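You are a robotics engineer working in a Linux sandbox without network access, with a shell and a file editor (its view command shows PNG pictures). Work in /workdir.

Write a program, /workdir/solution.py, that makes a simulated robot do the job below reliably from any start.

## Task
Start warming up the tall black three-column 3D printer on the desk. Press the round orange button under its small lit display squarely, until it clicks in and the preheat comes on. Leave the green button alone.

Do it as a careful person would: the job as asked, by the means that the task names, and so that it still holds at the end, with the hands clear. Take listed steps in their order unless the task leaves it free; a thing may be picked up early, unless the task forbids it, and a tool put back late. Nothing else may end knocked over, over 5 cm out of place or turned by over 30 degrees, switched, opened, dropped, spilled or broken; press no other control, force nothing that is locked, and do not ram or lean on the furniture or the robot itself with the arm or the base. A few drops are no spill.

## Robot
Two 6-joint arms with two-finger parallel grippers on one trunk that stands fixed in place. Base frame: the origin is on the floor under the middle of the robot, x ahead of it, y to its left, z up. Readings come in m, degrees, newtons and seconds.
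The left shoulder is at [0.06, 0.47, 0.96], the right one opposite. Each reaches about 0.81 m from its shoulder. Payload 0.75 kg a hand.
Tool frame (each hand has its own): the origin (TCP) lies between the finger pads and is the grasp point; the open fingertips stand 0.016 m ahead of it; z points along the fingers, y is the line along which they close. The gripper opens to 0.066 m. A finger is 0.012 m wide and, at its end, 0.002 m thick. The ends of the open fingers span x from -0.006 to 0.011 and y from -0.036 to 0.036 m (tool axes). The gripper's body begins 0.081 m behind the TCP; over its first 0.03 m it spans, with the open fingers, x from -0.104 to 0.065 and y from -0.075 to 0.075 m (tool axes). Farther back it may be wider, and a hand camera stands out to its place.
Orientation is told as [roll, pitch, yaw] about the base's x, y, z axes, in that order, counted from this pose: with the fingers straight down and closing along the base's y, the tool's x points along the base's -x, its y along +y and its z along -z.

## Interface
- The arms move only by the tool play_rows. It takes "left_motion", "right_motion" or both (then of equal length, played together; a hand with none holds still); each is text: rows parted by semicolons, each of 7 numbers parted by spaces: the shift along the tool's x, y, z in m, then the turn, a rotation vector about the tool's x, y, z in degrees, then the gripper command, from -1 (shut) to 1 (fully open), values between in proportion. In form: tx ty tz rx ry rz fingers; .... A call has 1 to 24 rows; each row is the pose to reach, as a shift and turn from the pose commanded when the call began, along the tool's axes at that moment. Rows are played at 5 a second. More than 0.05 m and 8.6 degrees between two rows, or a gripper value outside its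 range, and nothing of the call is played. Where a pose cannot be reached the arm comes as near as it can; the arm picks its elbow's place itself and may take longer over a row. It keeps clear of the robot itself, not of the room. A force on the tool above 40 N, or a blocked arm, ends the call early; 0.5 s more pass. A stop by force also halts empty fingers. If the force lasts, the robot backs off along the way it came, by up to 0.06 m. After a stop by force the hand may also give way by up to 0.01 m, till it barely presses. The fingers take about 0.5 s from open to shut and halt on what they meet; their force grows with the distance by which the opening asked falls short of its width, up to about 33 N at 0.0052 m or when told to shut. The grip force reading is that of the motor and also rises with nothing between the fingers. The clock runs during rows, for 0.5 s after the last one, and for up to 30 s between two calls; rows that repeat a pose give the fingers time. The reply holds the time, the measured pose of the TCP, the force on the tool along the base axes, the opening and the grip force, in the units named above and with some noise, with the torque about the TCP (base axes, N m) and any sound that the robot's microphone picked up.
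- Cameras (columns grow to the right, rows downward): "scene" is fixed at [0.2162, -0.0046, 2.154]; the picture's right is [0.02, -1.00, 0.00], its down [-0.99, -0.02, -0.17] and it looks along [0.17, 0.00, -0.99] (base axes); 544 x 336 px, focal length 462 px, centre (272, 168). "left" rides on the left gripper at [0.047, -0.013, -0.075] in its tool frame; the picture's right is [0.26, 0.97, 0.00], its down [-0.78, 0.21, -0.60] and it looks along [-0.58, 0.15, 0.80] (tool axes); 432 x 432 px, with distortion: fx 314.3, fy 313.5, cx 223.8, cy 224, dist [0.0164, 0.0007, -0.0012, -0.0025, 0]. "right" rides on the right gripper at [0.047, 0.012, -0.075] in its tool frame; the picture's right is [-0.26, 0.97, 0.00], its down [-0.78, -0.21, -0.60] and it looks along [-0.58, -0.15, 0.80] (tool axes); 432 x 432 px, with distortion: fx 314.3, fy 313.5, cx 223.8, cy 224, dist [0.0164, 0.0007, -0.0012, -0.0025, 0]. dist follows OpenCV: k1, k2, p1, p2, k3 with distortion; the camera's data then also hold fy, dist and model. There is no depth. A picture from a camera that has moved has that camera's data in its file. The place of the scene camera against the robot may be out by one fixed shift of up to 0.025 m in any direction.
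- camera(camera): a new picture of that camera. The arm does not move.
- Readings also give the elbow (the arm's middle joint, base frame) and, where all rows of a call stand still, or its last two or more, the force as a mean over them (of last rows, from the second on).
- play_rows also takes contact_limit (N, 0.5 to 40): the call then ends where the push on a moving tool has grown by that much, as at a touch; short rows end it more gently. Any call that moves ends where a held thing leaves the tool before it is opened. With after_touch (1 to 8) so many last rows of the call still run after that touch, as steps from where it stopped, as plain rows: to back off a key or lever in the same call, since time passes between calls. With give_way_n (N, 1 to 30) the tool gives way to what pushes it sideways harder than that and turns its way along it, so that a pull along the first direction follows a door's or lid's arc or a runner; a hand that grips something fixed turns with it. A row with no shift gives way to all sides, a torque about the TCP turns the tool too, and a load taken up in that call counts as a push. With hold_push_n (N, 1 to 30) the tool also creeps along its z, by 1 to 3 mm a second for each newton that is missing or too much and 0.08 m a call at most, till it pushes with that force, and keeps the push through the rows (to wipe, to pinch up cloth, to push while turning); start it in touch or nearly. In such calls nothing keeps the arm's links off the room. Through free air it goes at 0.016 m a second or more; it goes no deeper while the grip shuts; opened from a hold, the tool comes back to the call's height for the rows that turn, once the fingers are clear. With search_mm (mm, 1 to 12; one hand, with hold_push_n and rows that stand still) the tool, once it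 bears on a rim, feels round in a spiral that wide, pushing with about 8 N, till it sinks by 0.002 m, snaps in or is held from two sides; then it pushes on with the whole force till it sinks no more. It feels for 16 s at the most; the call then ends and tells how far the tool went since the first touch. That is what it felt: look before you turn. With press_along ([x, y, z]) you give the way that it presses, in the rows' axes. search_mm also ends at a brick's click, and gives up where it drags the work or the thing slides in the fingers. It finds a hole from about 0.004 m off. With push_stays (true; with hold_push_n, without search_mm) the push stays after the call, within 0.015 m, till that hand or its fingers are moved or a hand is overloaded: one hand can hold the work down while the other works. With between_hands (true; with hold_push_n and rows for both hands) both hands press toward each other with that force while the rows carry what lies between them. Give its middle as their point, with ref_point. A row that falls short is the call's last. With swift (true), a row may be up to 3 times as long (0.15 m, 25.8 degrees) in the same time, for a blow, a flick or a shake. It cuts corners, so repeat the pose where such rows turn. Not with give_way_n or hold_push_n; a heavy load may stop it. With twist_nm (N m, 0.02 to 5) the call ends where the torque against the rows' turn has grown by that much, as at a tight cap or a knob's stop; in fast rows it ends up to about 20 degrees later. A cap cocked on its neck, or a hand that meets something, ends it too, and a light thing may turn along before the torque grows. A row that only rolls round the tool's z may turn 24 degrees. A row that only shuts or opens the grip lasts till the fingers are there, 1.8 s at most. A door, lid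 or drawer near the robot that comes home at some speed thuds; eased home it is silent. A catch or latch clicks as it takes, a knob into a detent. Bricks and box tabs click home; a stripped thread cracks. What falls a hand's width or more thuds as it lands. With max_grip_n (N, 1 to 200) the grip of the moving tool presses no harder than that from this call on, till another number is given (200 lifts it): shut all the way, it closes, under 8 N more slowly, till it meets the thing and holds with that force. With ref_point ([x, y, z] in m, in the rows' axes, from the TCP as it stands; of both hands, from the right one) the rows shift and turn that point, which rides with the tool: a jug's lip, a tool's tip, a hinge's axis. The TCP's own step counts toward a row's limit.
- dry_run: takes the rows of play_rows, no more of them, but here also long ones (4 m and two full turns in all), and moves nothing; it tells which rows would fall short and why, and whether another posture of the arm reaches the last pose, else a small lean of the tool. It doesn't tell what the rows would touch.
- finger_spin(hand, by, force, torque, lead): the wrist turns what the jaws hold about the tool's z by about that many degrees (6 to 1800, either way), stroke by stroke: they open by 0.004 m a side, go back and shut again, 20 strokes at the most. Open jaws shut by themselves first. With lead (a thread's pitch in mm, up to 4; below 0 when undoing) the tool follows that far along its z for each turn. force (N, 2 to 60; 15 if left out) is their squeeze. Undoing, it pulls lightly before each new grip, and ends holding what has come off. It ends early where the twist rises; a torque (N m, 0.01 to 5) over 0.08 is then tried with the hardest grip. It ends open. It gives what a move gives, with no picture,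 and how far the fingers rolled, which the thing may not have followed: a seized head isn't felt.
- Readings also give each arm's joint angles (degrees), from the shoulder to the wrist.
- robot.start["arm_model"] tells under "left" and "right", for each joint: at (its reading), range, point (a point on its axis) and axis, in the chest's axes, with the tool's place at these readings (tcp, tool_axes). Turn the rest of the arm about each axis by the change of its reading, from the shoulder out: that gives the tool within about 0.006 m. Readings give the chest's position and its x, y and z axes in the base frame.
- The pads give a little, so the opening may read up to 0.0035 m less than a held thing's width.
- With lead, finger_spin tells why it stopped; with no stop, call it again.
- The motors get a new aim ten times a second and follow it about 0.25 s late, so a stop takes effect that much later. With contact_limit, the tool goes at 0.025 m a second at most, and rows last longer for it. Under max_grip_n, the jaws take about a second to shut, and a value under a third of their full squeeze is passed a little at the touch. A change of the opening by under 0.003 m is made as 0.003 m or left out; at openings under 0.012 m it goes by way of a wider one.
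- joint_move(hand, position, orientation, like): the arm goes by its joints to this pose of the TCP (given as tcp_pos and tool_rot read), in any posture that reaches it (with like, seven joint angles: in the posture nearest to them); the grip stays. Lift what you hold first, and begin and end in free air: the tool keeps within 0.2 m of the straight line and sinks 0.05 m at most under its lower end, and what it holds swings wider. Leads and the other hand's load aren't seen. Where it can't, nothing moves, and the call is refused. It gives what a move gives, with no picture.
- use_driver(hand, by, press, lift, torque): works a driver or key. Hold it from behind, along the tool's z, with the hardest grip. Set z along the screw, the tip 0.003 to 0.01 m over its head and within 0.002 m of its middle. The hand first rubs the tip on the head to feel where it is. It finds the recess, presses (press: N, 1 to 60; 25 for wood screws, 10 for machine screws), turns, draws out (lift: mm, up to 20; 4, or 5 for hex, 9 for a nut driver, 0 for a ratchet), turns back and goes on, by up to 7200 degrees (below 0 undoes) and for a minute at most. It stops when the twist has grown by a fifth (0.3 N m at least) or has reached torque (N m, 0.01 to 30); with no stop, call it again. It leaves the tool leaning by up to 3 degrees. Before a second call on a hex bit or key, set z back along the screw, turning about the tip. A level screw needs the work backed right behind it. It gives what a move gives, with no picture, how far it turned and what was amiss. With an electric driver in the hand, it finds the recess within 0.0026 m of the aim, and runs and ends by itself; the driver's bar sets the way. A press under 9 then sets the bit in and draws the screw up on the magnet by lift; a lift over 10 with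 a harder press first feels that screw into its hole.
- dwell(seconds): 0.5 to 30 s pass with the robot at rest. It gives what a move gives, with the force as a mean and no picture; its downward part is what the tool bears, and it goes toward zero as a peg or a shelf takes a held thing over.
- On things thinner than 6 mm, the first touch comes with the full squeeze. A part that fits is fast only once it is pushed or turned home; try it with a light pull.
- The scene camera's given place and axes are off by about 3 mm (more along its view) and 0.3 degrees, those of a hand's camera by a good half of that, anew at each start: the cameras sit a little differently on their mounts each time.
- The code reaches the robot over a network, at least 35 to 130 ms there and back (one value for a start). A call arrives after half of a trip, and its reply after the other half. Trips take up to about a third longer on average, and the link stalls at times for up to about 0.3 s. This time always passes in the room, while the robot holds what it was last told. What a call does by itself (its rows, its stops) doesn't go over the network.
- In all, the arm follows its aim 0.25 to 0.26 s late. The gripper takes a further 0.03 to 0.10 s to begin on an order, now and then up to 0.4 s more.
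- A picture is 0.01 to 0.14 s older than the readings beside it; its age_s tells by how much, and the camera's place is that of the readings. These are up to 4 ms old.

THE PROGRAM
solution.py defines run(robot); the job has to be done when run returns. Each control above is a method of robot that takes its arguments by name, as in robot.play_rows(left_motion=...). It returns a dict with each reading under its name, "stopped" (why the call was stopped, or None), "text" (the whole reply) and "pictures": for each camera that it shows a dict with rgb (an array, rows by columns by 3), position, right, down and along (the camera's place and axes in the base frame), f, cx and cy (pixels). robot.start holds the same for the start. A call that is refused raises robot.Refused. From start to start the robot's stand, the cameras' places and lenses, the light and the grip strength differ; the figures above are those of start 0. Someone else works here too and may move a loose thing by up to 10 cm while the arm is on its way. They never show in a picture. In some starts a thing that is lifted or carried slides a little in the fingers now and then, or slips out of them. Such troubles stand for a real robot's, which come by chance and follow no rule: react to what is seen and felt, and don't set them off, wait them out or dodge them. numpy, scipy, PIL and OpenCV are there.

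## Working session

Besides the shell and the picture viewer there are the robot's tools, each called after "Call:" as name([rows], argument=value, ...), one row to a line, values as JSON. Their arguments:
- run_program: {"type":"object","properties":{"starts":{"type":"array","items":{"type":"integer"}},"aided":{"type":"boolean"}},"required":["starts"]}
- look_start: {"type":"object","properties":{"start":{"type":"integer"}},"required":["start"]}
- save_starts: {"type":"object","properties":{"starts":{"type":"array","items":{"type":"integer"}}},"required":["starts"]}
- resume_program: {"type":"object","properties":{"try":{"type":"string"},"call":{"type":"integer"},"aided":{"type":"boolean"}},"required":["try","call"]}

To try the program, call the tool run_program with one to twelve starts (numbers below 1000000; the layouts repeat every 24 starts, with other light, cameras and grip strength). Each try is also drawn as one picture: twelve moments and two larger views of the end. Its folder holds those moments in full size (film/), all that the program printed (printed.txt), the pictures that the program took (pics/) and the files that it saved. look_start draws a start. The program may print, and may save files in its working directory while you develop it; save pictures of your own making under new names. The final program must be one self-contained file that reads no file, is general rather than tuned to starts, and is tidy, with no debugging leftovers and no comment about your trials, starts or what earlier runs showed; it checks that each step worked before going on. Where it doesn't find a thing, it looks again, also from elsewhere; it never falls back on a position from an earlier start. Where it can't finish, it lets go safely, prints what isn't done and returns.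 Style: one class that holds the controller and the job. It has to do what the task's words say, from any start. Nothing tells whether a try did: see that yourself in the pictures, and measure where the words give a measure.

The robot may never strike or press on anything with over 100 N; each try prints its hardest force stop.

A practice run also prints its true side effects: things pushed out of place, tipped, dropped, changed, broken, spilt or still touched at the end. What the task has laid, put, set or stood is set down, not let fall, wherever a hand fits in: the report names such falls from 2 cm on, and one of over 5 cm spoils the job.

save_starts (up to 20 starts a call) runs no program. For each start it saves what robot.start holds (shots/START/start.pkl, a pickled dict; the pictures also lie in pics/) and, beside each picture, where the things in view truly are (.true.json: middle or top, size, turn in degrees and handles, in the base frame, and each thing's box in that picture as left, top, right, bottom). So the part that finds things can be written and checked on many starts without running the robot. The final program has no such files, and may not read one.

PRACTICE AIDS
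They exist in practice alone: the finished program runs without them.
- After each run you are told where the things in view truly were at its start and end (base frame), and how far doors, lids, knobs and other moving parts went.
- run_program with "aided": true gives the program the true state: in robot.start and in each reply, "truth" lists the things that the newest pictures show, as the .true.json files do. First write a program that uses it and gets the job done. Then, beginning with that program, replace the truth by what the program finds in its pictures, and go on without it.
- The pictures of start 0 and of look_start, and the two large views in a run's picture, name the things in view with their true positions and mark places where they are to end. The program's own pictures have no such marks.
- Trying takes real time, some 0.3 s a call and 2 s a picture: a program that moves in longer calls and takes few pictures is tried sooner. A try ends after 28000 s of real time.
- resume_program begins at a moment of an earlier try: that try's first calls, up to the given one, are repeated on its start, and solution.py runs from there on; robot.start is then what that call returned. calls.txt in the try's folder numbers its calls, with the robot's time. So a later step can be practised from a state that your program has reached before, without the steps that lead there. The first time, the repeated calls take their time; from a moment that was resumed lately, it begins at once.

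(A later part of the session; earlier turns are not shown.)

View /workdir/runs/003_start0/film.png

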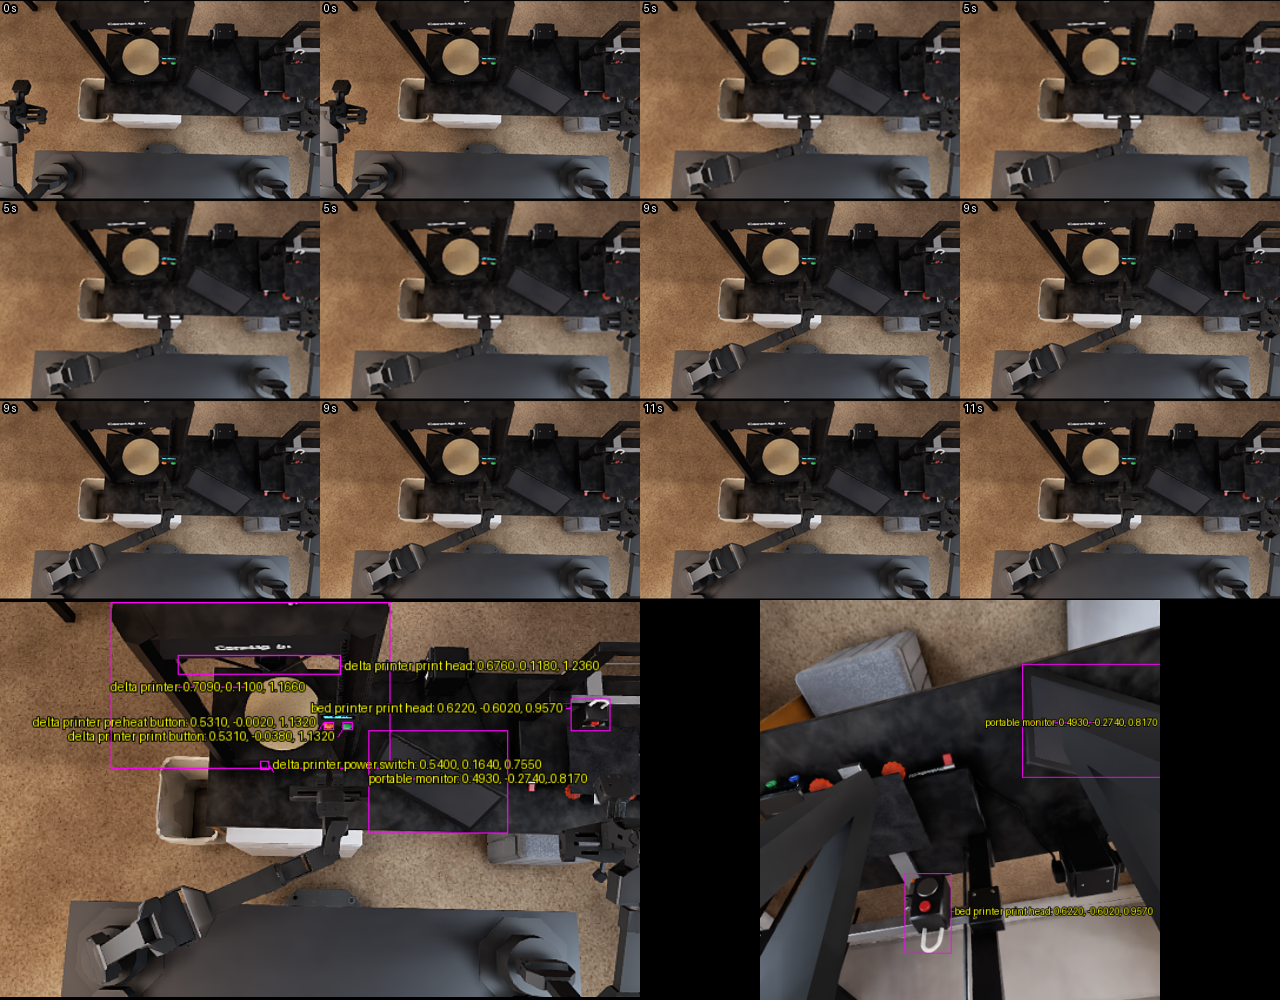

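```bash
cd /workdir; python3 -c "
import cv2
im=cv2.imread('runs/003_start0/pics/014_left.png');cv2.imwrite('pics/a.png',cv2.resize(im,None,fx=2.3,fy=2.3,interpolation=cv2.INTER_CUBIC))"; cat runs/003_start0/pics/014_left.json
```

```text
{"position": [0.4059, -0.0154, 1.079], "right": [-0.0023, 0.9709, -0.2396], "down": [-0.5952, 0.1913, 0.7805], "along": [0.8037, 0.1443, 0.5773], "f": 314.3, "cx": 223.8, "cy": 224.0, "fy": 313.5, "dist": [0.0164, 0.0007, -0.0012, -0.0025, 0], "model": "radial", "age_s": 0.139}
```

View /workdir/pics/a.png

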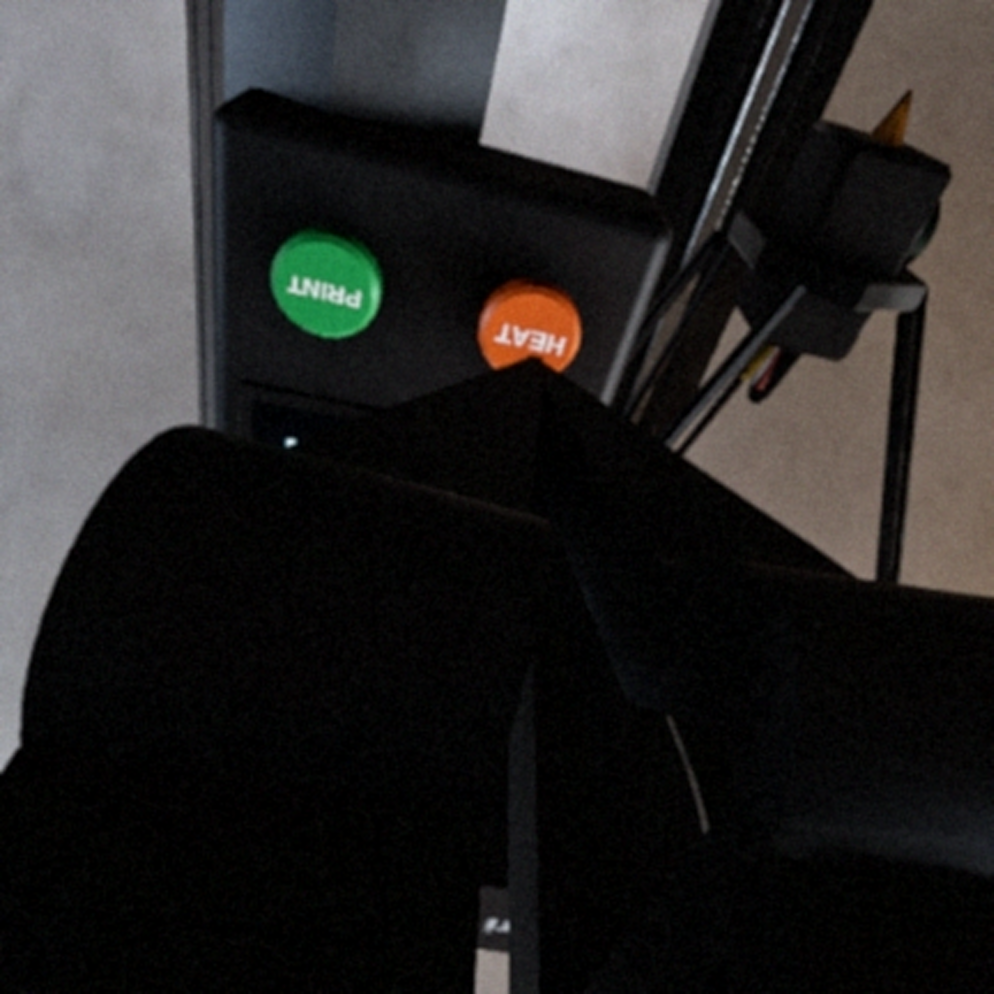

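```bash
cd /workdir; cat > solution.py <<'E'
import numpy as np, pickle
from scipy.spatial.transform import Rotation as Rot
R0=np.diag([-1.,1,-1])
def rot(rpy): return Rot.from_euler('xyz',rpy,degrees=True).as_matrix()@R0
def run(robot):
    log=[]
    def rec(tag,r):
        log.append((tag,r)); print('--',tag); print('\n'.join(l for l in r['text'].split('\n') if not l.startswith(('right','chest')))); print([t['now'] for t in r.get('truth',[]) if 'button' in str(t)], [k for k in r if not k.startswith(('left_','right_','chest'))])
        pickle.dump(log,open('log.pkl','wb'))
        return r
    s=robot.start
    tr=s['truth']
    b=np.array([t for t in (tr if isinstance(tr,list) else tr['things']) if 'preheat' in t['name']][0]['handles'][0])
    P=np.array(s['left_tcp_pos']);R=rot(s['left_tool_rot'])
    def rows(P1,R1,g,n=None):
        d=R.T@(P1-P); w=Rot.from_matrix(R.T@R1).as_rotvec(degrees=True)
        n=n or max(1,int(np.ceil(max(np.linalg.norm(d)/.035,np.linalg.norm(w)/8))))
        return '; '.join(' '.join('%.5f'%v for v in [*(d*k/n),*(w*k/n),g]) for k in range(1,n+1))
    def go(P1,R1,g,tag,n=None,pic=True,**kw):
        nonlocal P,R
        m=rows(P1,R1,g,n)
        r=rec(tag,robot.play_rows(left_motion=m,**kw)); P,R=P1,R1
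        print('cmd',P)
        if pic:
            rec('dwell',robot.dwell(seconds=.5))
            rec('pic',robot.camera(camera='left'))
        return r
    RF=rot([0,-90,0])
    RU=RF@np.diag([-1.,-1,1])
    RH=RF@Rot.from_euler('z',90,degrees=True).as_matrix()
    go(np.array([b[0]-.18,b[1],b[2]]),RH,1,'far',pic=False)
    go(np.array([b[0]-.18,b[1],b[2]]),RU,1,'far')
    go(b-[.12,0,0],RU,1,'mid')
    go(b-[.07,0,0],RU,1,'near')
    go(b-[.07,0,0],RU,-1,'shut',n=4)
    go(b-[.045,0,0],RU,-1,'nearer')
    go(b-[.03,0,0],RU,-1,'nearest')
E
```

```text
(no output)
```

Call:
run_program(starts=[0], aided=true)

```text
start 0: the program ran to its end; ended at 20 s after 19 calls; force stops 0; side effects: none; picture: runs/004_start0/film.png
truly, at the start (base frame, m): delta printer preheat button middle [0.531, -0.002, 1.132], slid to -0.0 (shut 0.0, open 0.003); bed printer print head middle [0.622, -0.602, 0.957], slid to 0.0 (shut 0.0, open 0.22); portable monitor middle [0.493, -0.274, 0.817], turned -119.0 degrees
truly, at the end (base frame, m): delta printer preheat button middle [0.531, -0.002, 1.132], slid to -0.0 (shut 0.0, open 0.003); delta printer print button middle [0.531, -0.038, 1.132], slid to -0.0 (shut 0.0, open 0.003); delta printer middle [0.709, 0.11, 1.166], turned -180.0 degrees; delta printer print head middle [0.676, 0.118, 1.236], slid to 0.0001 (shut 0.0, open 0.297); bed printer print head middle [0.622, -0.602, 0.957], slid to 0.0 (shut 0.0, open 0.22); delta printer power switch middle [0.54, 0.164, 0.755], turned to 24.0 degrees (shut -24.0, open 24.0); portable monitor middle [0.493, -0.274, 0.817], turned -119.0 degrees
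truly, parts that move: delta printer preheat button slides from 0 (shut) to 3 (open) mm: -0 at the start, -0 to -0 on the way, -0 at the end; bed printer print head slides from 0 (shut) to 220 (open) mm: 0 at the start, 0 to 0 on the way, 0 at the end; delta printer print button slides from 0 (shut) to 3 (open) mm: -0 at the start, -0 to -0 on the way, -0 at the end; delta printer print head slides from 0 (shut) to 297 (open) mm: 0.1 at the start, 0.1 to 0.1 on the way, 0.1 at the end; delta printer power switch turns from -24 (shut) to 24 (open) degrees: 24 at the start, 24 to 24 on the way, 24 at the end
132]
-- dwell
time_s: 15.5
left_tcp_pos: [0.4569, -0.0033, 1.1265]
left_tool_rot: [-93.6, 89.1, 86.5]
left_wrist_force: [-5.8, 13.6, -1.2]
left_mean force: [-6.14, 13.64, -0.51]
left_torque: [-0.04, 0.09, 0.09]
left_finger_gap: 0.0
left_grasp_force: 25.6
left_joint angles: [67.4, 34.0, 0.0, 65.4, -94.0, 67.9, -80.7]
left_elbow: [0.1431, 0.2699, 1.175]
[-0.0, -0.0] ['stopped', 'text', 'time_s', 'truth', 'pictures']
-- pic
taken
[-0.0, -0.0] ['stopped', 'text', 'taken', 'truth', 'pictures']
-- nearer
time_s: 16.5
left_tcp_pos: [0.4809, -0.0027, 1.126]
left_tool_rot: [-97.6, 89.1, 82.6]
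left_wrist_force: [-9.9, 19.1, -1.7]
left_torque: [0.05, -0.17, 0.3]
left_finger_gap: 0.0
left_grasp_force: 25.8
left_joint angles: [65.0, 36.2, 0.0, 61.7, -93.8, 65.4, -82.1]
left_elbow: [0.1551, 0.266, 1.167]
left joints allow a turn about the tool's z of: [90.0, -250.0]
[-0.0, -0.0] ['stopped', 'text', 'time_s', "left joints allow a turn about the tool's z of", 'truth', 'pictures']
cmd [ 0.483 -0.002  1.132]
-- dwell
time_s: 17.6
left_tcp_pos: [0.4811, -0.0032, 1.1263]
left_tool_rot: [-93.6, 89.3, 86.4]
left_wrist_force: [-9.8, 19.1, -1.6]
left_mean force: [-10.12, 18.46, -2.91]
left_torque: [0.02, -0.19, 0.35]
left_finger_gap: 0.0
left_grasp_force: 25.6
left_joint angles: [64.9, 36.2, 0.0, 61.6, -93.7, 65.2, -82.1]
left_elbow: [0.1551, 0.266, 1.167]
[-0.0, -0.0] ['stopped', 'text', 'time_s', 'truth', 'pictures']
-- pic
taken
[-0.0, -0.0] ['stopped', 'text', 'taken', 'truth', 'pictures']
-- nearest
time_s: 18.5
left_tcp_pos: [0.4962, -0.0029, 1.1268]
left_tool_rot: [-89.3, 89.2, 90.8]
left_wrist_force: [-11.9, 19.3, -2.1]
left_torque: [0.06, -0.16, 0.28]
left_finger_gap: 0.0
left_grasp_force: 25.9
left_joint angles: [63.4, 37.8, 0.0, 58.7, -93.3, 63.7, -83.6]
left_elbow: [0.1631, 0.264, 1.1611]
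left joints allow a turn about the tool's z of: [90.0, -260.0]
[-0.0, -0.0] ['stopped', 'text', 'time_s', "left joints allow a turn about the tool's z of", 'truth', 'pictures']
cmd [ 0.498 -0.002  1.132]
-- dwell
time_s: 19.6
left_tcp_pos: [0.4965, -0.0033, 1.1264]
left_tool_rot: [-88.2, 89.2, 91.8]
left_wrist_force: [-9.8, 17.8, -2.0]
left_mean force: [-10.5, 18.02, -2.66]
left_torque: [0.05, -0.15, 0.33]
left_finger_gap: 0.0
left_grasp_force: 25.9
left_joint angles: [63.4, 37.9, 0.0, 58.6, -93.2, 63.7, -83.6]
left_elbow: [0.163, 0.263, 1.1601]
[-0.0, -0.0] ['stopped', 'text', 'time_s', 'truth', 'pictures']
-- pic
taken
[-0.0, -0.0] ['stopped', 'text', 'taken', 'truth', 'pictures']
```

```bash
cd /workdir; cat > sheet.py <<'E'
import cv2,glob,sys,numpy as np
d=sys.argv[1]; pat=sys.argv[2] if len(sys.argv)>2 else '*_left.png'; sc=float(sys.argv[3]) if len(sys.argv)>3 else 1.2; n=int(sys.argv[4]) if len(sys.argv)>4 else 3
l=[]
for f in sorted(glob.glob(f'{d}/pics/{pat}')):
    if '000_' in f: continue
    im=cv2.resize(cv2.imread(f),None,fx=sc,fy=sc,interpolation=cv2.INTER_CUBIC);cv2.putText(im,f.split('/')[-1],(5,20),0,.6,(0,255,255),2);l.append(im)
while len(l)%n:l.append(np.zeros_like(l[0]))
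cv2.imwrite('pics/s.png',np.vstack([np.hstack(l[k:k+n]) for k in range(0,len(l),n)]))
E
python3 sheet.py runs/004_start0
```

```text
(no output)
```

View /workdir/pics/s.png

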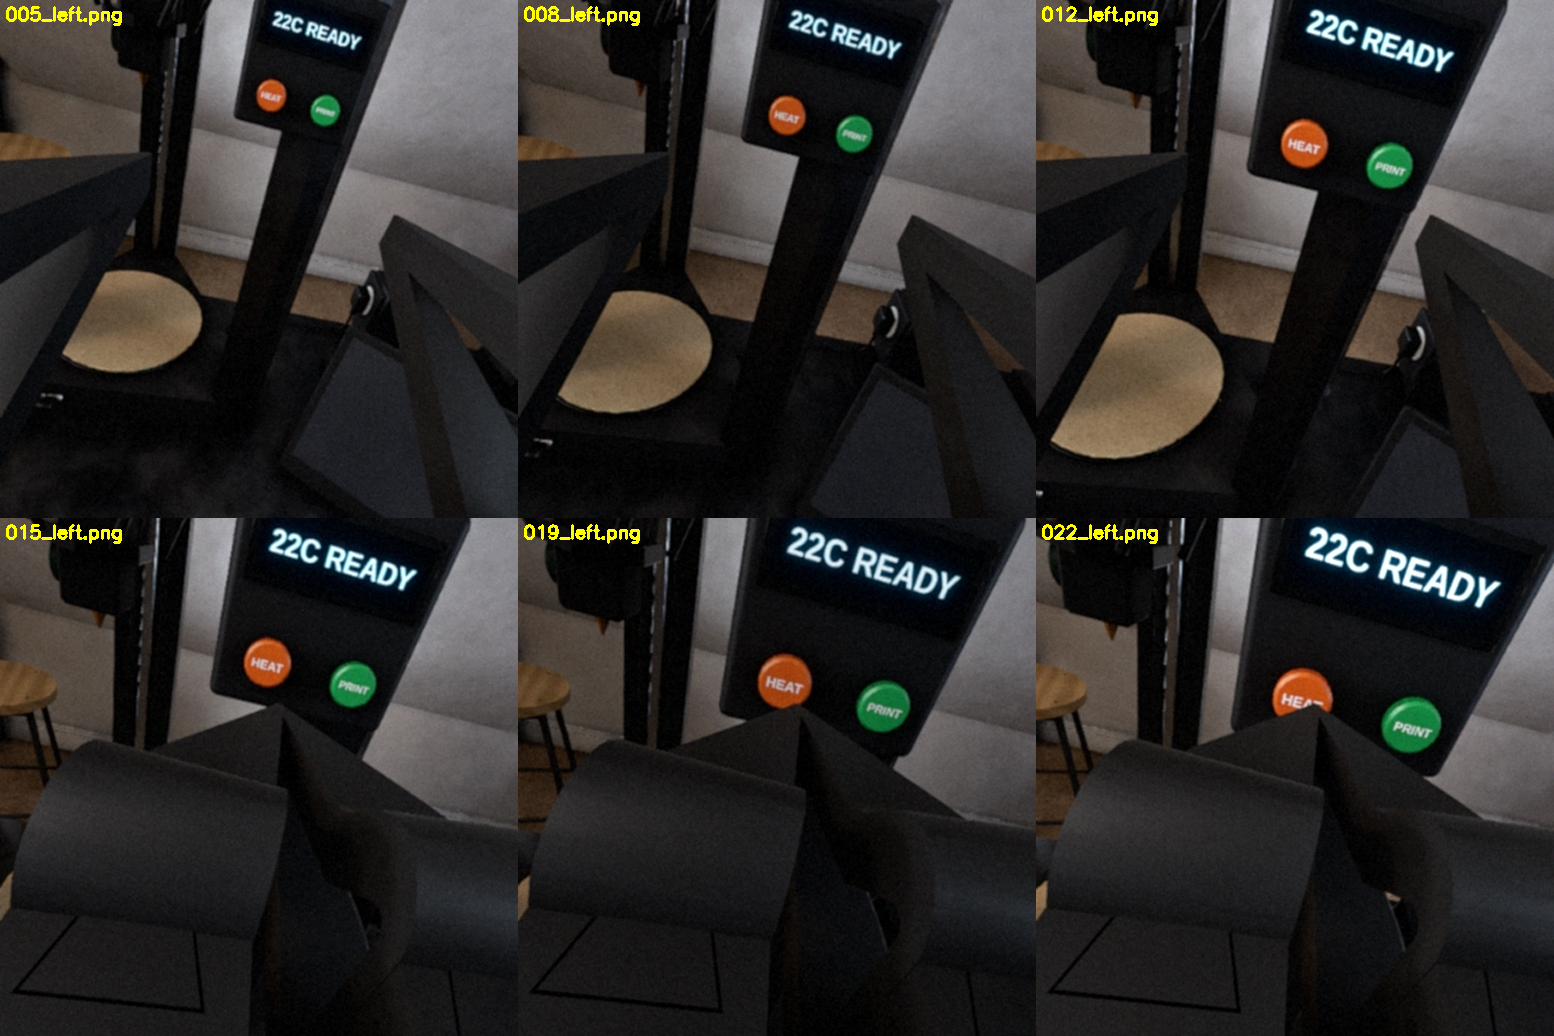

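```bash
cd /workdir; python3 -c "
import cv2,numpy as np
im=cv2.imread('runs/004_start0/pics/019_left.png')[0:220,150:420]
a=cv2.resize(im,None,fx=4,fy=4,interpolation=cv2.INTER_CUBIC)
g=(255*(a/255.)**.45).astype(np.uint8)
cv2.imwrite('pics/a.png',g)
hsv=cv2.cvtColor(im,cv2.COLOR_BGR2HSV)
for p in [(70,125),(60,150),(155,143),(100,100),(120,170)]: print(p,im[p[1],p[0]][::-1],hsv[p[1],p[0]])
"
```

```text
(70, 125) [165  67  13] [ 11 235 165]
(60, 150) [159  63  11] [ 11 237 159]
(155, 143) [ 12 114  50] [ 71 228 114]
(100, 100) [14 12 16] [135  64  16]
(120, 170) [10  9  9] [ 0 26 10]
```

View /workdir/pics/a.png

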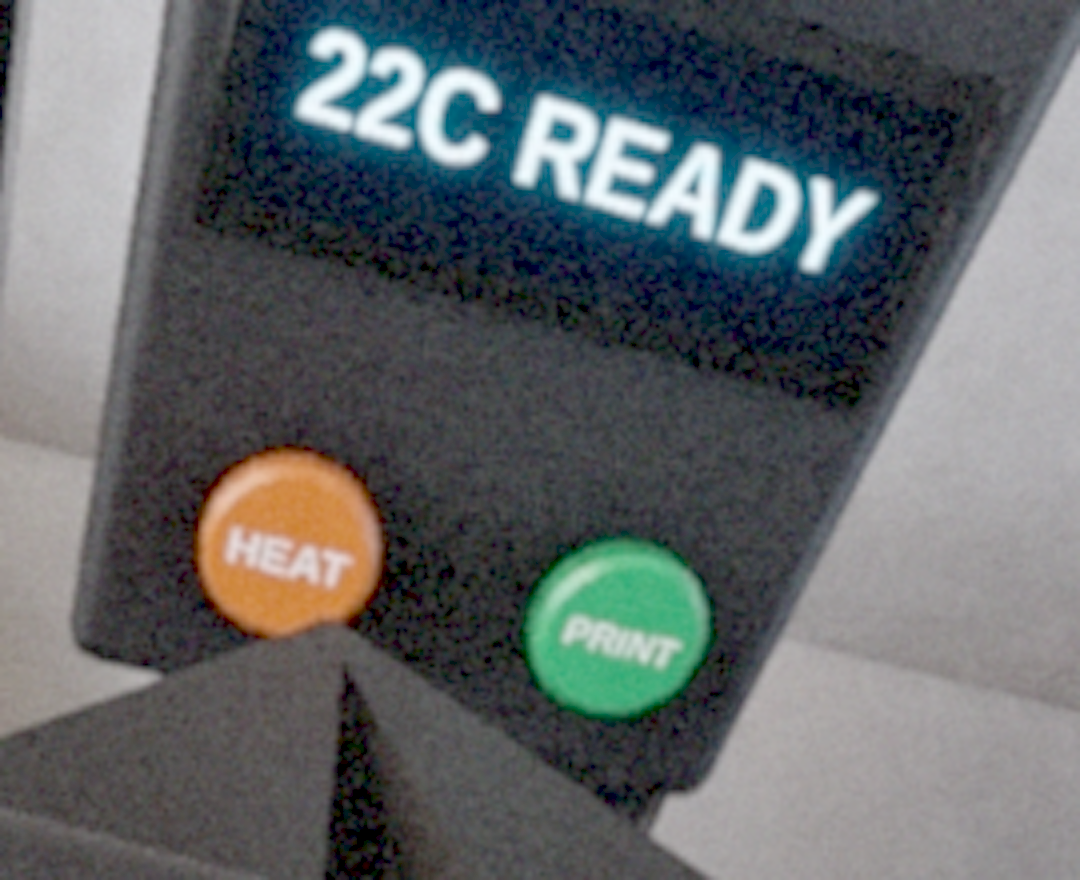

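```bash
cd /workdir; cat > solution.py <<'E'
import numpy as np, pickle, cv2
from scipy.spatial.transform import Rotation as Rot
R0=np.diag([-1.,1,-1])
def rot(rpy): return Rot.from_euler('xyz',rpy,degrees=True).as_matrix()@R0
def rays(p,uv):
    K=np.array([[p['f'],0,p['cx']],[0,p.get('fy',p['f']),p['cy']],[0,0,1]])
    n=cv2.undistortPoints(np.array(uv,float).reshape(-1,1,2),K,np.array(p.get('dist',np.zeros(5)),float)).reshape(-1,2)
    d=n[:,:1]*p['right']+n[:,1:]*p['down']+p['along']
    return d/np.linalg.norm(d,axis=1)[:,None]
def blob(m):
    cs,_=cv2.findContours(m.astype(np.uint8),cv2.RETR_EXTERNAL,cv2.CHAIN_APPROX_NONE)
    c=max(cs,key=cv2.contourArea);M=cv2.moments(cv2.convexHull(c));return M['m10']/M['m00'],M['m01']/M['m00']
def find(p):
    h=cv2.cvtColor(p['rgb'],cv2.COLOR_RGB2HSV)
    o=blob((h[...,0]<16)&(h[...,1]>190)&(h[...,2]>100));g=blob((h[...,0]>55)&(h[...,0]<82)&(h[...,1]>150)&(h[...,2]>60))
    d=rays(p,[o,g]); a=d/d[:,:1]; D=.036/np.linalg.norm(a[0]-a[1])
    return p['position']+a[0]*D-[.002,0,0]
def run(robot):
    log=[]
    def rec(tag,r):
        log.append((tag,r))
        if 'left_tcp_pos' in r:
            print(tag,'cmd',P.round(4),r['left_tcp_pos'],r['left_wrist_force'],r.get('left_mean force'),[t['now'] for t in r.get('truth',[]) if 'button' in str(t)],r['stopped'],[(k,r[k]) for k in r if not k.startswith(('left','right_','chest')) and k not in('stopped','text','time_s','truth','pictures')])
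        pickle.dump(log,open('log.pkl','wb'))
        return r
    s=robot.start
    b=np.array([t for t in s['truth'] if 'preheat' in t['name']][0]['handles'][0])
    P=np.array(s['left_tcp_pos']);R=rot(s['left_tool_rot'])
    def rows(P1,R1,g,n=None):
        d=R.T@(P1-P); w=Rot.from_matrix(R.T@R1).as_rotvec(degrees=True)
        n=n or max(1,int(np.ceil(max(np.linalg.norm(d)/.035,np.linalg.norm(w)/8))))
        return '; '.join(' '.join('%.5f'%v for v in [*(d*k/n),*(w*k/n),g]) for k in range(1,n+1))
    def go(P1,R1,g,tag,n=None,**kw):
        nonlocal P,R
        m=rows(P1,R1,g,n)
        r=robot.play_rows(left_motion=m,**kw); P,R=P1,R1
        return rec(tag,r)
    def pic():
        r=rec('dwell',robot.dwell(seconds=.5))
        return r,rec('pic',robot.camera(camera='left'))['pictures']['left']
    RF=rot([0,-90,0])
    RU=RF@np.diag([-1.,-1,1])
    RH=RF@Rot.from_euler('z',90,degrees=True).as_matrix()
    go(np.array([b[0]-.18,b[1],b[2]]),RH,1,'far')
    go(b-[.12,0,0],RU,-1,'mid')
    go(b-[.08,0,0],RU,-1,'near')
    for gap in (.045,.03,.012):
        r,p=pic(); B=find(p); tip=np.array(r['left_tcp_pos'])+rot(r['left_tool_rot'])@[0,0,.016]
        print('button',B,'tip',tip)
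        go(P+B-[gap,0,0]-tip,RU,-1,'aim',n=2)
    pic()
    for k in range(16):
        r=go(P+[.002,0,0],RU,-1,'step')
        if k%4==3: pic()
        if r['stopped'] or 'click' in r['text']:
            print(r['text']); break
    pic()
    go(P-[.06,0,0],RU,-1,'back')
    pic()
    robot.dwell(seconds=5)
    pic()
    robot.camera(camera='scene')
E
```

```text
(no output)
```

Call:
run_program(starts=[0], aided=true)

```text
start 0: the program ran to its end; ended at 37 s after 36 calls; force stops 0; side effects: none; picture: runs/005_start0/film.png
truly, at the start (base frame, m): delta printer preheat button middle [0.531, -0.002, 1.132], slid to -0.0 (shut 0.0, open 0.003); bed printer print head middle [0.622, -0.602, 0.957], slid to 0.0 (shut 0.0, open 0.22); portable monitor middle [0.493, -0.274, 0.817], turned -119.0 degrees
truly, at the end (base frame, m): delta printer preheat button middle [0.531, -0.002, 1.132], slid to -0.0 (shut 0.0, open 0.003); delta printer print button middle [0.531, -0.038, 1.132], slid to -0.0 (shut 0.0, open 0.003); delta printer middle [0.709, 0.11, 1.166], turned -180.0 degrees; delta printer print head middle [0.676, 0.118, 1.236], slid to 0.0003 (shut 0.0, open 0.297); bed printer print head middle [0.622, -0.602, 0.957], slid to 0.0 (shut 0.0, open 0.22); portable monitor middle [0.493, -0.274, 0.817], turned -119.0 degrees; delta printer power switch middle [0.54, 0.164, 0.755], turned to 24.0 degrees (shut -24.0, open 24.0)
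truly, parts that move: delta printer preheat button slides from 0 (shut) to 3 (open) mm: -0 at the start, -0 to 3 on the way, -0 at the end; bed printer print head slides from 0 (shut) to 220 (open) mm: 0 at the start, 0 to 0 on the way, 0 at the end; delta printer print button slides from 0 (shut) to 3 (open) mm: -0 at the start, -0 to -0 on the way, -0 at the end; delta printer print head slides from 0 (shut) to 297 (open) mm: 0.1 at the start, 0.1 to 0.3 on the way, 0.3 at the end; delta printer power switch turns from -24 (shut) to 24 (open) degrees: 24 at the start, 24 to 24 on the way, 24 at the end
, -0.001, 1.1266] [-12.6, 19.4, -2.1] None [-0.0, -0.0] None []
step cmd [ 5.0580e-01 -3.0000e-04  1.1321e+00] [0.5037, -0.0011, 1.1266] [-11.8, 19.4, -3.6] None [-0.0, -0.0] None []
step cmd [ 5.0780e-01 -3.0000e-04  1.1321e+00] [0.5059, -0.0016, 1.1267] [-9.9, 15.4, -1.9] None [-0.0, -0.0] None []
dwell cmd [ 5.0780e-01 -3.0000e-04  1.1321e+00] [0.5062, -0.0015, 1.1266] [-6.1, 8.8, -0.6] [-6.33, 9.43, -0.1] [-0.0, -0.0] None []
step cmd [ 5.0980e-01 -3.0000e-04  1.1321e+00] [0.5081, -0.0009, 1.1259] [-12.2, 19.6, -4.0] None [-0.0, -0.0] None []
step cmd [ 5.1180e-01 -3.0000e-04  1.1321e+00] [0.5103, -0.0013, 1.1262] [-12.5, 20.3, -3.1] None [-0.0, -0.0] None []
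step cmd [ 5.1380e-01 -3.0000e-04  1.1321e+00] [0.5114, -0.0017, 1.1265] [-11.0, 19.0, -3.0] None [0.0, -0.0] None []
step cmd [ 5.1580e-01 -3.0000e-04  1.1321e+00] [0.5127, -0.0018, 1.1267] [-13.2, 20.8, -3.9] None [0.0013, -0.0] None []
dwell cmd [ 5.1580e-01 -3.0000e-04  1.1321e+00] [0.5129, -0.0018, 1.1267] [-13.2, 19.8, -3.4] [-13.11, 20.12, -3.28] [0.0015, -0.0] None []
step cmd [ 5.1780e-01 -3.0000e-04  1.1321e+00] [0.5145, -0.0023, 1.127] [-15.0, 22.5, -3.4] None [0.003, -0.0] None [('heard', 'click')]
time_s: 26.2
left_tcp_pos: [0.5145, -0.0023, 1.127]
left_tool_rot: [-93.5, 89.1, 86.5]
left_wrist_force: [-15.0, 22.5, -3.4]
left_torque: [0.01, -0.18, 0.39]
left_finger_gap: 0.0
left_grasp_force: 26.0
left_joint angles: [61.7, 39.8, 0.0, 55.2, -92.8, 61.8, -85.2]
left_elbow: [0.173, 0.261, 1.1529]
right_tcp_pos: [0.3002, -0.4705, 1.1582]
right_tool_rot: [0.0, 0.4, -0.2]
right_wrist_force: [0.0, 0.1, 0.2]
right_torque: [0.04, -0.01, 0.02]
right_finger_gap: 0.0659
right_grasp_force: 0.0
right_joint angles: [-0.1, -19.2, 0.0, 90.8, 0.0, 109.0, 0.0]
right_elbow: [0.017, -0.47, 1.2629]
left joints allow a turn about the tool's z of: [90.0, -260.0]
chest position: [-0.0002, 0.0001, 0.96]
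chest axes: [[1.0, 0.0, 0.0001], [0.0, 1.0, -0.0001], [-0.0001, 0.0001, 1.0]]
heard: click
dwell cmd [ 5.1780e-01 -3.0000e-04  1.1321e+00] [0.5147, -0.0025, 1.127] [-16.5, 23.1, -3.4] [-16.07, 23.02, -3.89] [0.003, -0.0] None []
back cmd [ 4.5780e-01 -3.0000e-04  1.1321e+00] [0.4623, -0.0073, 1.1078] [10.4, -21.4, -0.2] None [-0.0, -0.0] None []
dwell cmd [ 4.5780e-01 -3.0000e-04  1.1321e+00] [0.4614, -0.0064, 1.1069] [11.1, -21.1, -1.0] [10.52, -21.33, -0.36] [-0.0, -0.0] None []
dwell cmd [ 4.5780e-01 -3.0000e-04  1.1321e+00] [0.4605, -0.006, 1.1082] [6.9, -14.3, -1.7] [7.07, -14.62, -1.6] [-0.0, -0.0] None []
```

```bash
cd /workdir; head -30 runs/005_start0/printed.txt; python3 sheet.py runs/005_start0 '*_left.png' 0.9 4
```

```text
far cmd [ 0.348 -0.002  1.132] [0.3486, 0.0019, 1.1271] [-4.2, 16.7, -2.4] None [-0.0, -0.0] None []
mid cmd [ 0.408 -0.002  1.132] [0.4056, -0.0017, 1.1262] [-6.3, 16.9, -1.7] None [-0.0, -0.0] None []
near cmd [ 0.448 -0.002  1.132] [0.4456, -0.0027, 1.1258] [-8.7, 17.7, -2.6] None [-0.0, -0.0] None []
dwell cmd [ 0.448 -0.002  1.132] [0.446, -0.003, 1.1257] [-8.0, 15.8, -2.8] [-7.94, 16.94, -1.68] [-0.0, -0.0] None []
button [ 0.52773247 -0.0025888   1.12489957] tip [ 0.46199998 -0.00299983  1.1256751 ]
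aim cmd [ 0.4687 -0.0016  1.1312] [0.4667, -0.0028, 1.1249] [-9.8, 17.6, -3.0] None [-0.0, -0.0] None []
dwell cmd [ 0.4687 -0.0016  1.1312] [0.4675, -0.0028, 1.125] [-8.7, 17.4, -2.2] [-9.59, 18.38, -2.46] [-0.0, -0.0] None []
button [ 0.52762086 -0.00209944  1.12603152] tip [ 0.48349997 -0.00277212  1.12500702]
aim cmd [ 4.8290e-01 -9.0000e-04  1.1322e+00] [0.4812, -0.002, 1.1269] [-10.5, 19.6, -3.7] None [-0.0, -0.0] None []
dwell cmd [ 4.8290e-01 -9.0000e-04  1.1322e+00] [0.4814, -0.0022, 1.1271] [-10.2, 18.1, -1.7] [-10.0, 18.81, -2.93] [-0.0, -0.0] None []
button [ 0.52635016 -0.0015392   1.12697029] tip [ 0.49739991 -0.00220042  1.12715482]
aim cmd [ 4.9980e-01 -3.0000e-04  1.1321e+00] [0.4979, -0.0014, 1.1263] [-11.3, 18.6, -3.2] None [-0.0, -0.0] None []
dwell cmd [ 4.9980e-01 -3.0000e-04  1.1321e+00] [0.4982, -0.0018, 1.1268] [-10.6, 18.9, -4.0] [-11.2, 19.22, -2.59] [-0.0, -0.0] None []
step cmd [ 5.0180e-01 -3.0000e-04  1.1321e+00] [0.4999, -0.0016, 1.1261] [-11.8, 20.6, -2.8] None [-0.0, -0.0] None []
step cmd [ 5.0380e-01 -3.0000e-04  1.1321e+00] [0.5017, -0.001, 1.1266] [-12.6, 19.4, -2.1] None [-0.0, -0.0] None []
step cmd [ 5.0580e-01 -3.0000e-04  1.1321e+00] [0.5037, -0.0011, 1.1266] [-11.8, 19.4, -3.6] None [-0.0, -0.0] None []
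step cmd [ 5.0780e-01 -3.0000e-04  1.1321e+00] [0.5059, -0.0016, 1.1267] [-9.9, 15.4, -1.9] None [-0.0, -0.0] None []
dwell cmd [ 5.0780e-01 -3.0000e-04  1.1321e+00] [0.5062, -0.0015, 1.1266] [-6.1, 8.8, -0.6] [-6.33, 9.43, -0.1] [-0.0, -0.0] None []
step cmd [ 5.0980e-01 -3.0000e-04  1.1321e+00] [0.5081, -0.0009, 1.1259] [-12.2, 19.6, -4.0] None [-0.0, -0.0] None []
step cmd [ 5.1180e-01 -3.0000e-04  1.1321e+00] [0.5103, -0.0013, 1.1262] [-12.5, 20.3, -3.1] None [-0.0, -0.0] None []
step cmd [ 5.1380e-01 -3.0000e-04  1.1321e+00] [0.5114, -0.0017, 1.1265] [-11.0, 19.0, -3.0] None [0.0, -0.0] None []
step cmd [ 5.1580e-01 -3.0000e-04  1.1321e+00] [0.5127, -0.0018, 1.1267] [-13.2, 20.8, -3.9] None [0.0013, -0.0] None []
dwell cmd [ 5.1580e-01 -3.0000e-04  1.1321e+00] [0.5129, -0.0018, 1.1267] [-13.2, 19.8, -3.4] [-13.11, 20.12, -3.28] [0.0015, -0.0] None []
step cmd [ 5.1780e-01 -3.0000e-04  1.1321e+00] [0.5145, -0.0023, 1.127] [-15.0, 22.5, -3.4] None [0.003, -0.0] None [('heard', 'click')]
time_s: 26.2
left_tcp_pos: [0.5145, -0.0023, 1.127]
left_tool_rot: [-93.5, 89.1, 86.5]
left_wrist_force: [-15.0, 22.5, -3.4]
left_torque: [0.01, -0.18, 0.39]
left_finger_gap: 0.0
```

View /workdir/pics/s.png

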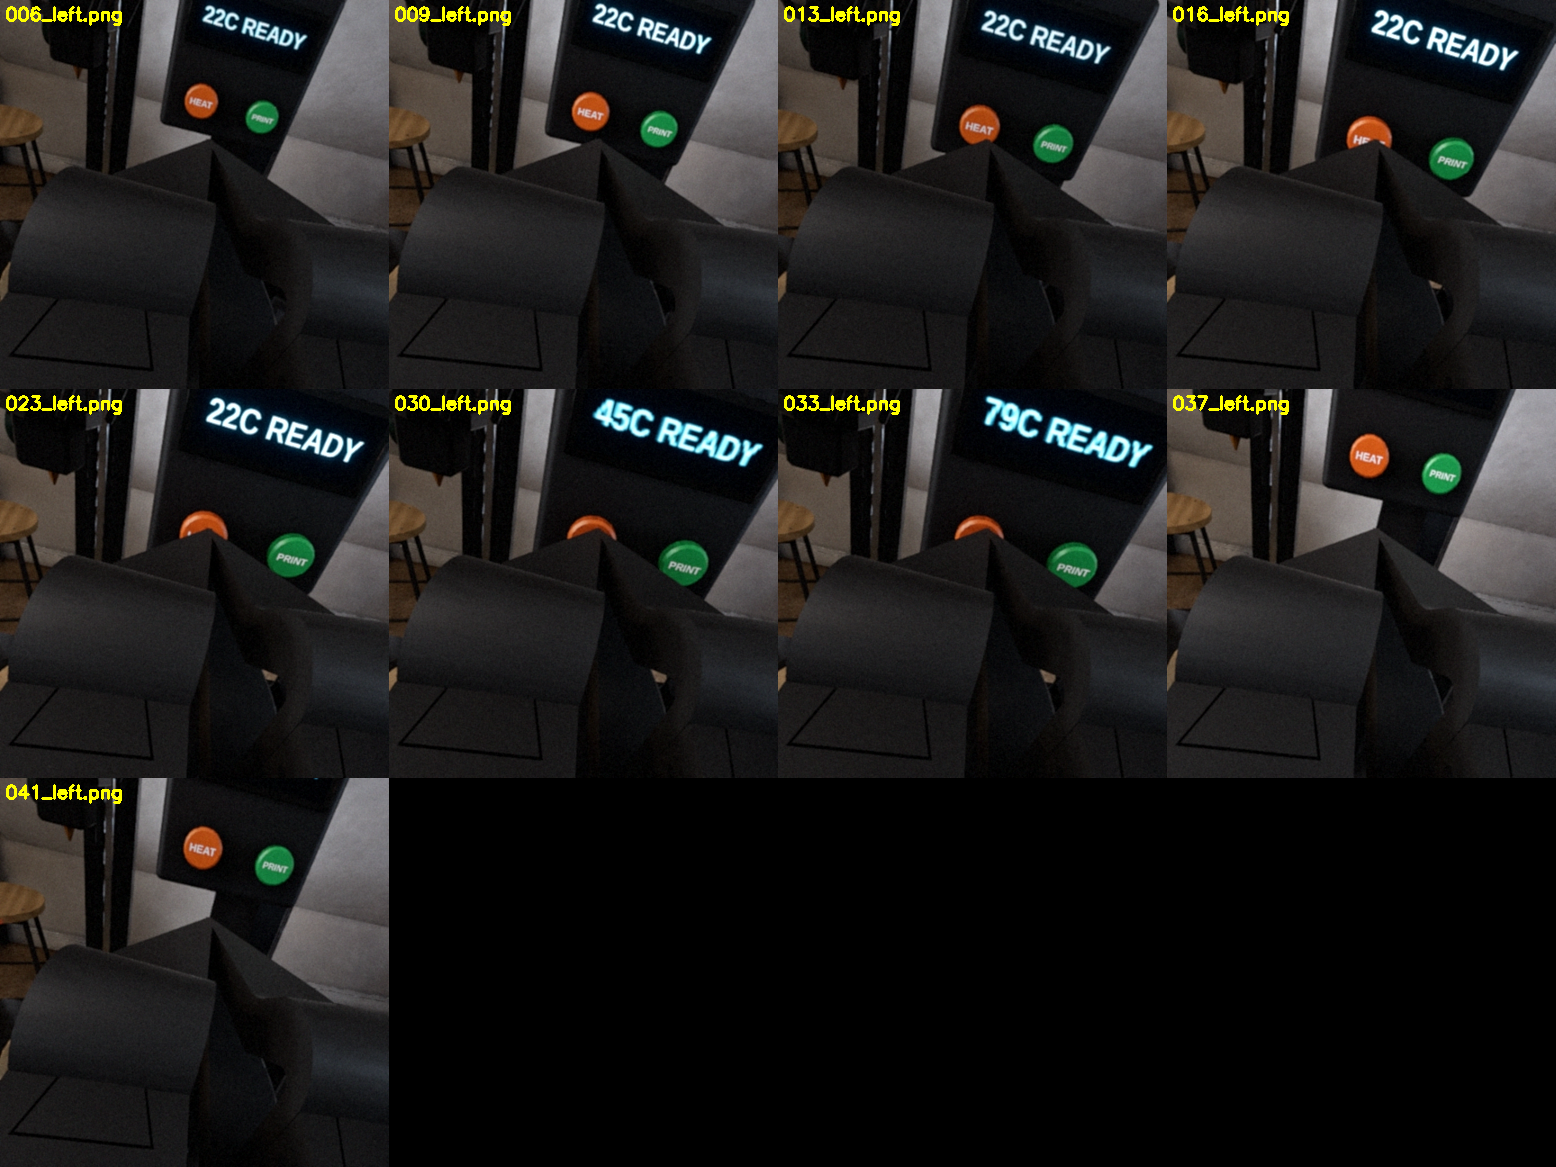

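```bash
cd /workdir; ls runs/005_start0/pics runs/005_start0/film; tail -8 runs/005_start0/calls.txt; python3 -c "
import cv2,numpy as np,glob
l=[]
for f in sorted(glob.glob('runs/005_start0/pics/*scene.png')):
    l.append(cv2.resize(cv2.imread(f)[70:130,255:320],None,fx=10,fy=10,interpolation=cv2.INTER_CUBIC))
cv2.imwrite('pics/a.png',np.hstack(l))"
```

```text
runs/005_start0/film:
00_0s.png
01_7s.png
02_7s.png
03_12s.png
04_18s.png
05_23s.png
06_23s.png
07_28s.png
08_35s.png
09_37s.png
10_37s.png
11_37s.png

runs/005_start0/pics:
000_left.json
000_left.png
000_right.json
000_right.png
000_scene.json
000_scene.png
006_left.json
006_left.png
009_left.json
009_left.png
013_left.json
013_left.png
016_left.json
016_left.png
023_left.json
023_left.png
030_left.json
030_left.png
033_left.json
033_left.png
037_left.json
037_left.png
041_left.json
041_left.png
042_scene.json
042_scene.png
29 27.4 s camera
30 28.4 s play_rows
31 29.6 s dwell
32 29.7 s camera
33 35.3 s dwell
34 36.4 s dwell
35 36.5 s camera
36 36.7 s camera
```

View /workdir/pics/a.png

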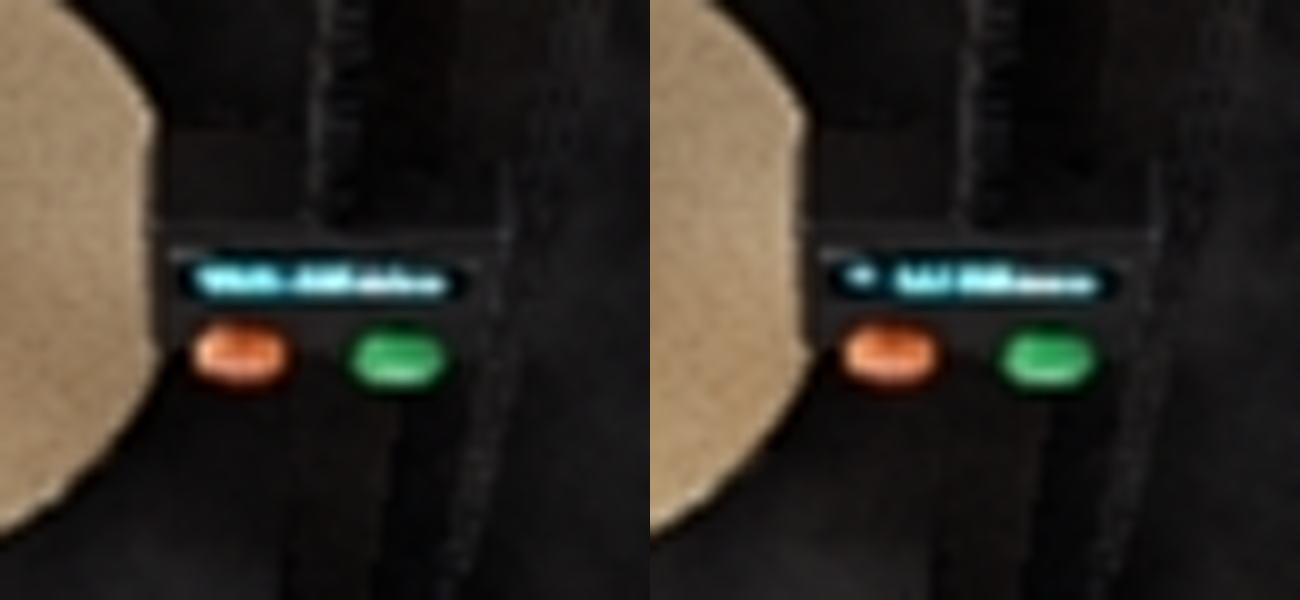

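```bash
cd /workdir; cat runs/005_start0/calls.txt | sed -n 20,30p; cat > solution.py <<'E'
import numpy as np
def run(robot):
    def show(tag,r):
        print(tag,r['time_s'],r['left_tcp_pos'],r['left_wrist_force'],[t['now'] for t in r.get('truth',[]) if 'button' in str(t)],r['stopped'],r.get('heard'))
    def mv(tag,up,left,fw,n=1):
        show(tag,robot.play_rows(left_motion='; '.join(f'{up*k/n} {-left*k/n} {fw*k/n} 0 0 0 -1' for k in range(1,n+1))))
    for k in range(6): mv('back',.002,0,-.003)
    robot.camera(camera='left')
    mv('back',.008,0,-.03,3)
    robot.camera(camera='left')
    for k in range(2):
        robot.dwell(seconds=8);robot.camera(camera='left')
    mv('fw',-.020,0,.025,3)
    robot.camera(camera='left')
    mv('fw',0,0,.012,3)
    for k in range(6): mv('fw',0,0,.002)
    robot.camera(camera='left')
    mv('back',.02,0,-.048,4)
    robot.camera(camera='left')
    robot.dwell(seconds=8);robot.camera(camera='left')
E
```

```text
20 20.8 s camera
21 21.6 s play_rows
22 22.4 s play_rows
23 23.3 s play_rows
24 24.1 s play_rows
25 25.2 s dwell
26 25.3 s camera
27 26.2 s play_rows
28 27.3 s dwell
29 27.4 s camera
30 28.4 s play_rows
```

Call:
resume_program(try="runs/005_start0", call=28, aided=true)

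```text
start 0: the program ran to its end; ended at 69 s after 27 calls; force stops 0; side effects: none; picture: runs/006_start0/film.png
truly, at the start (base frame, m): delta printer preheat button middle [0.531, -0.002, 1.132], slid to -0.0 (shut 0.0, open 0.003); bed printer print head middle [0.622, -0.602, 0.957], slid to 0.0 (shut 0.0, open 0.22); portable monitor middle [0.493, -0.274, 0.817], turned -119.0 degrees
truly, at the end (base frame, m): delta printer preheat button middle [0.531, -0.002, 1.132], slid to -0.0 (shut 0.0, open 0.003); delta printer print button middle [0.531, -0.038, 1.132], slid to -0.0 (shut 0.0, open 0.003); delta printer middle [0.709, 0.11, 1.166], turned -180.0 degrees; delta printer print head middle [0.676, 0.118, 1.236], slid to 0.0004 (shut 0.0, open 0.297); bed printer print head middle [0.622, -0.602, 0.957], slid to 0.0 (shut 0.0, open 0.22); portable monitor middle [0.493, -0.274, 0.817], turned -119.0 degrees; delta printer power switch middle [0.54, 0.164, 0.755], turned to 24.0 degrees (shut -24.0, open 24.0)
truly, parts that move: delta printer preheat button slides from 0 (shut) to 3 (open) mm: -0 at the start, -0 to 3 on the way, -0 at the end; bed printer print head slides from 0 (shut) to 220 (open) mm: 0 at the start, 0 to 0 on the way, 0 at the end; delta printer print button slides from 0 (shut) to 3 (open) mm: -0 at the start, -0 to -0 on the way, -0 at the end; delta printer print head slides from 0 (shut) to 297 (open) mm: 0.1 at the start, 0.1 to 0.4 on the way, 0.4 at the end; delta printer power switch turns from -24 (shut) to 24 (open) degrees: 24 at the start, 24 to 24 on the way, 24 at the end
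back 28.1 [0.5145, -0.0026, 1.1268] [-10.2, 15.8, -2.7] [0.003, -0.0] None None
back 28.9 [0.5136, -0.0034, 1.1264] [6.0, -9.3, 2.9] [0.0023, -0.0] None None
back 29.7 [0.5115, -0.0043, 1.1259] [7.2, -12.5, 2.2] [0.0002, -0.0] None None
back 30.6 [0.5097, -0.005, 1.1238] [9.8, -15.9, 2.5] [-0.0, -0.0] None None
back 31.4 [0.5078, -0.0058, 1.1204] [12.6, -18.5, 0.9] [-0.0, -0.0] None None
back 32.2 [0.505, -0.007, 1.1182] [13.1, -22.0, -0.7] [-0.0, -0.0] None None
back 33.6 [0.4745, -0.0083, 1.1261] [12.0, -21.9, 1.5] [-0.0, -0.0] None None
fw 52.4 [0.4926, -0.001, 1.1255] [-10.4, 19.0, -3.0] [-0.0, -0.0] None None
fw 53.7 [0.5051, -0.0014, 1.126] [-11.1, 20.2, -3.3] [-0.0, -0.0] None None
fw 54.5 [0.5071, -0.0017, 1.1259] [-11.7, 19.4, -2.9] [-0.0, -0.0] None None
fw 55.4 [0.5091, -0.001, 1.1259] [-12.3, 19.4, -2.5] [-0.0, -0.0] None None
fw 56.2 [0.5111, -0.0014, 1.1273] [-12.4, 19.5, -3.3] [-0.0, -0.0] None None
fw 57.0 [0.5124, -0.0023, 1.1268] [-13.0, 20.0, -2.7] [0.001, -0.0] None None
fw 57.8 [0.514, -0.0026, 1.1267] [-13.9, 21.1, -3.5] [0.0026, -0.0] None click
fw 58.7 [0.5145, -0.0026, 1.1267] [-15.8, 23.1, -4.2] [0.003, -0.0] None None
back 60.2 [0.4756, -0.0073, 1.1262] [11.5, -22.4, 0.5] [-0.0, -0.0] None None
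```

```bash
cd /workdir; ls runs/006_start0/pics; python3 sheet.py runs/006_start0 '*_left.png' 0.9 4
```

```text
041_left.json
041_left.png
043_left.json
043_left.png
046_left.json
046_left.png
049_left.json
049_left.png
051_left.json
051_left.png
060_left.json
060_left.png
062_left.json
062_left.png
065_left.json
065_left.png
```

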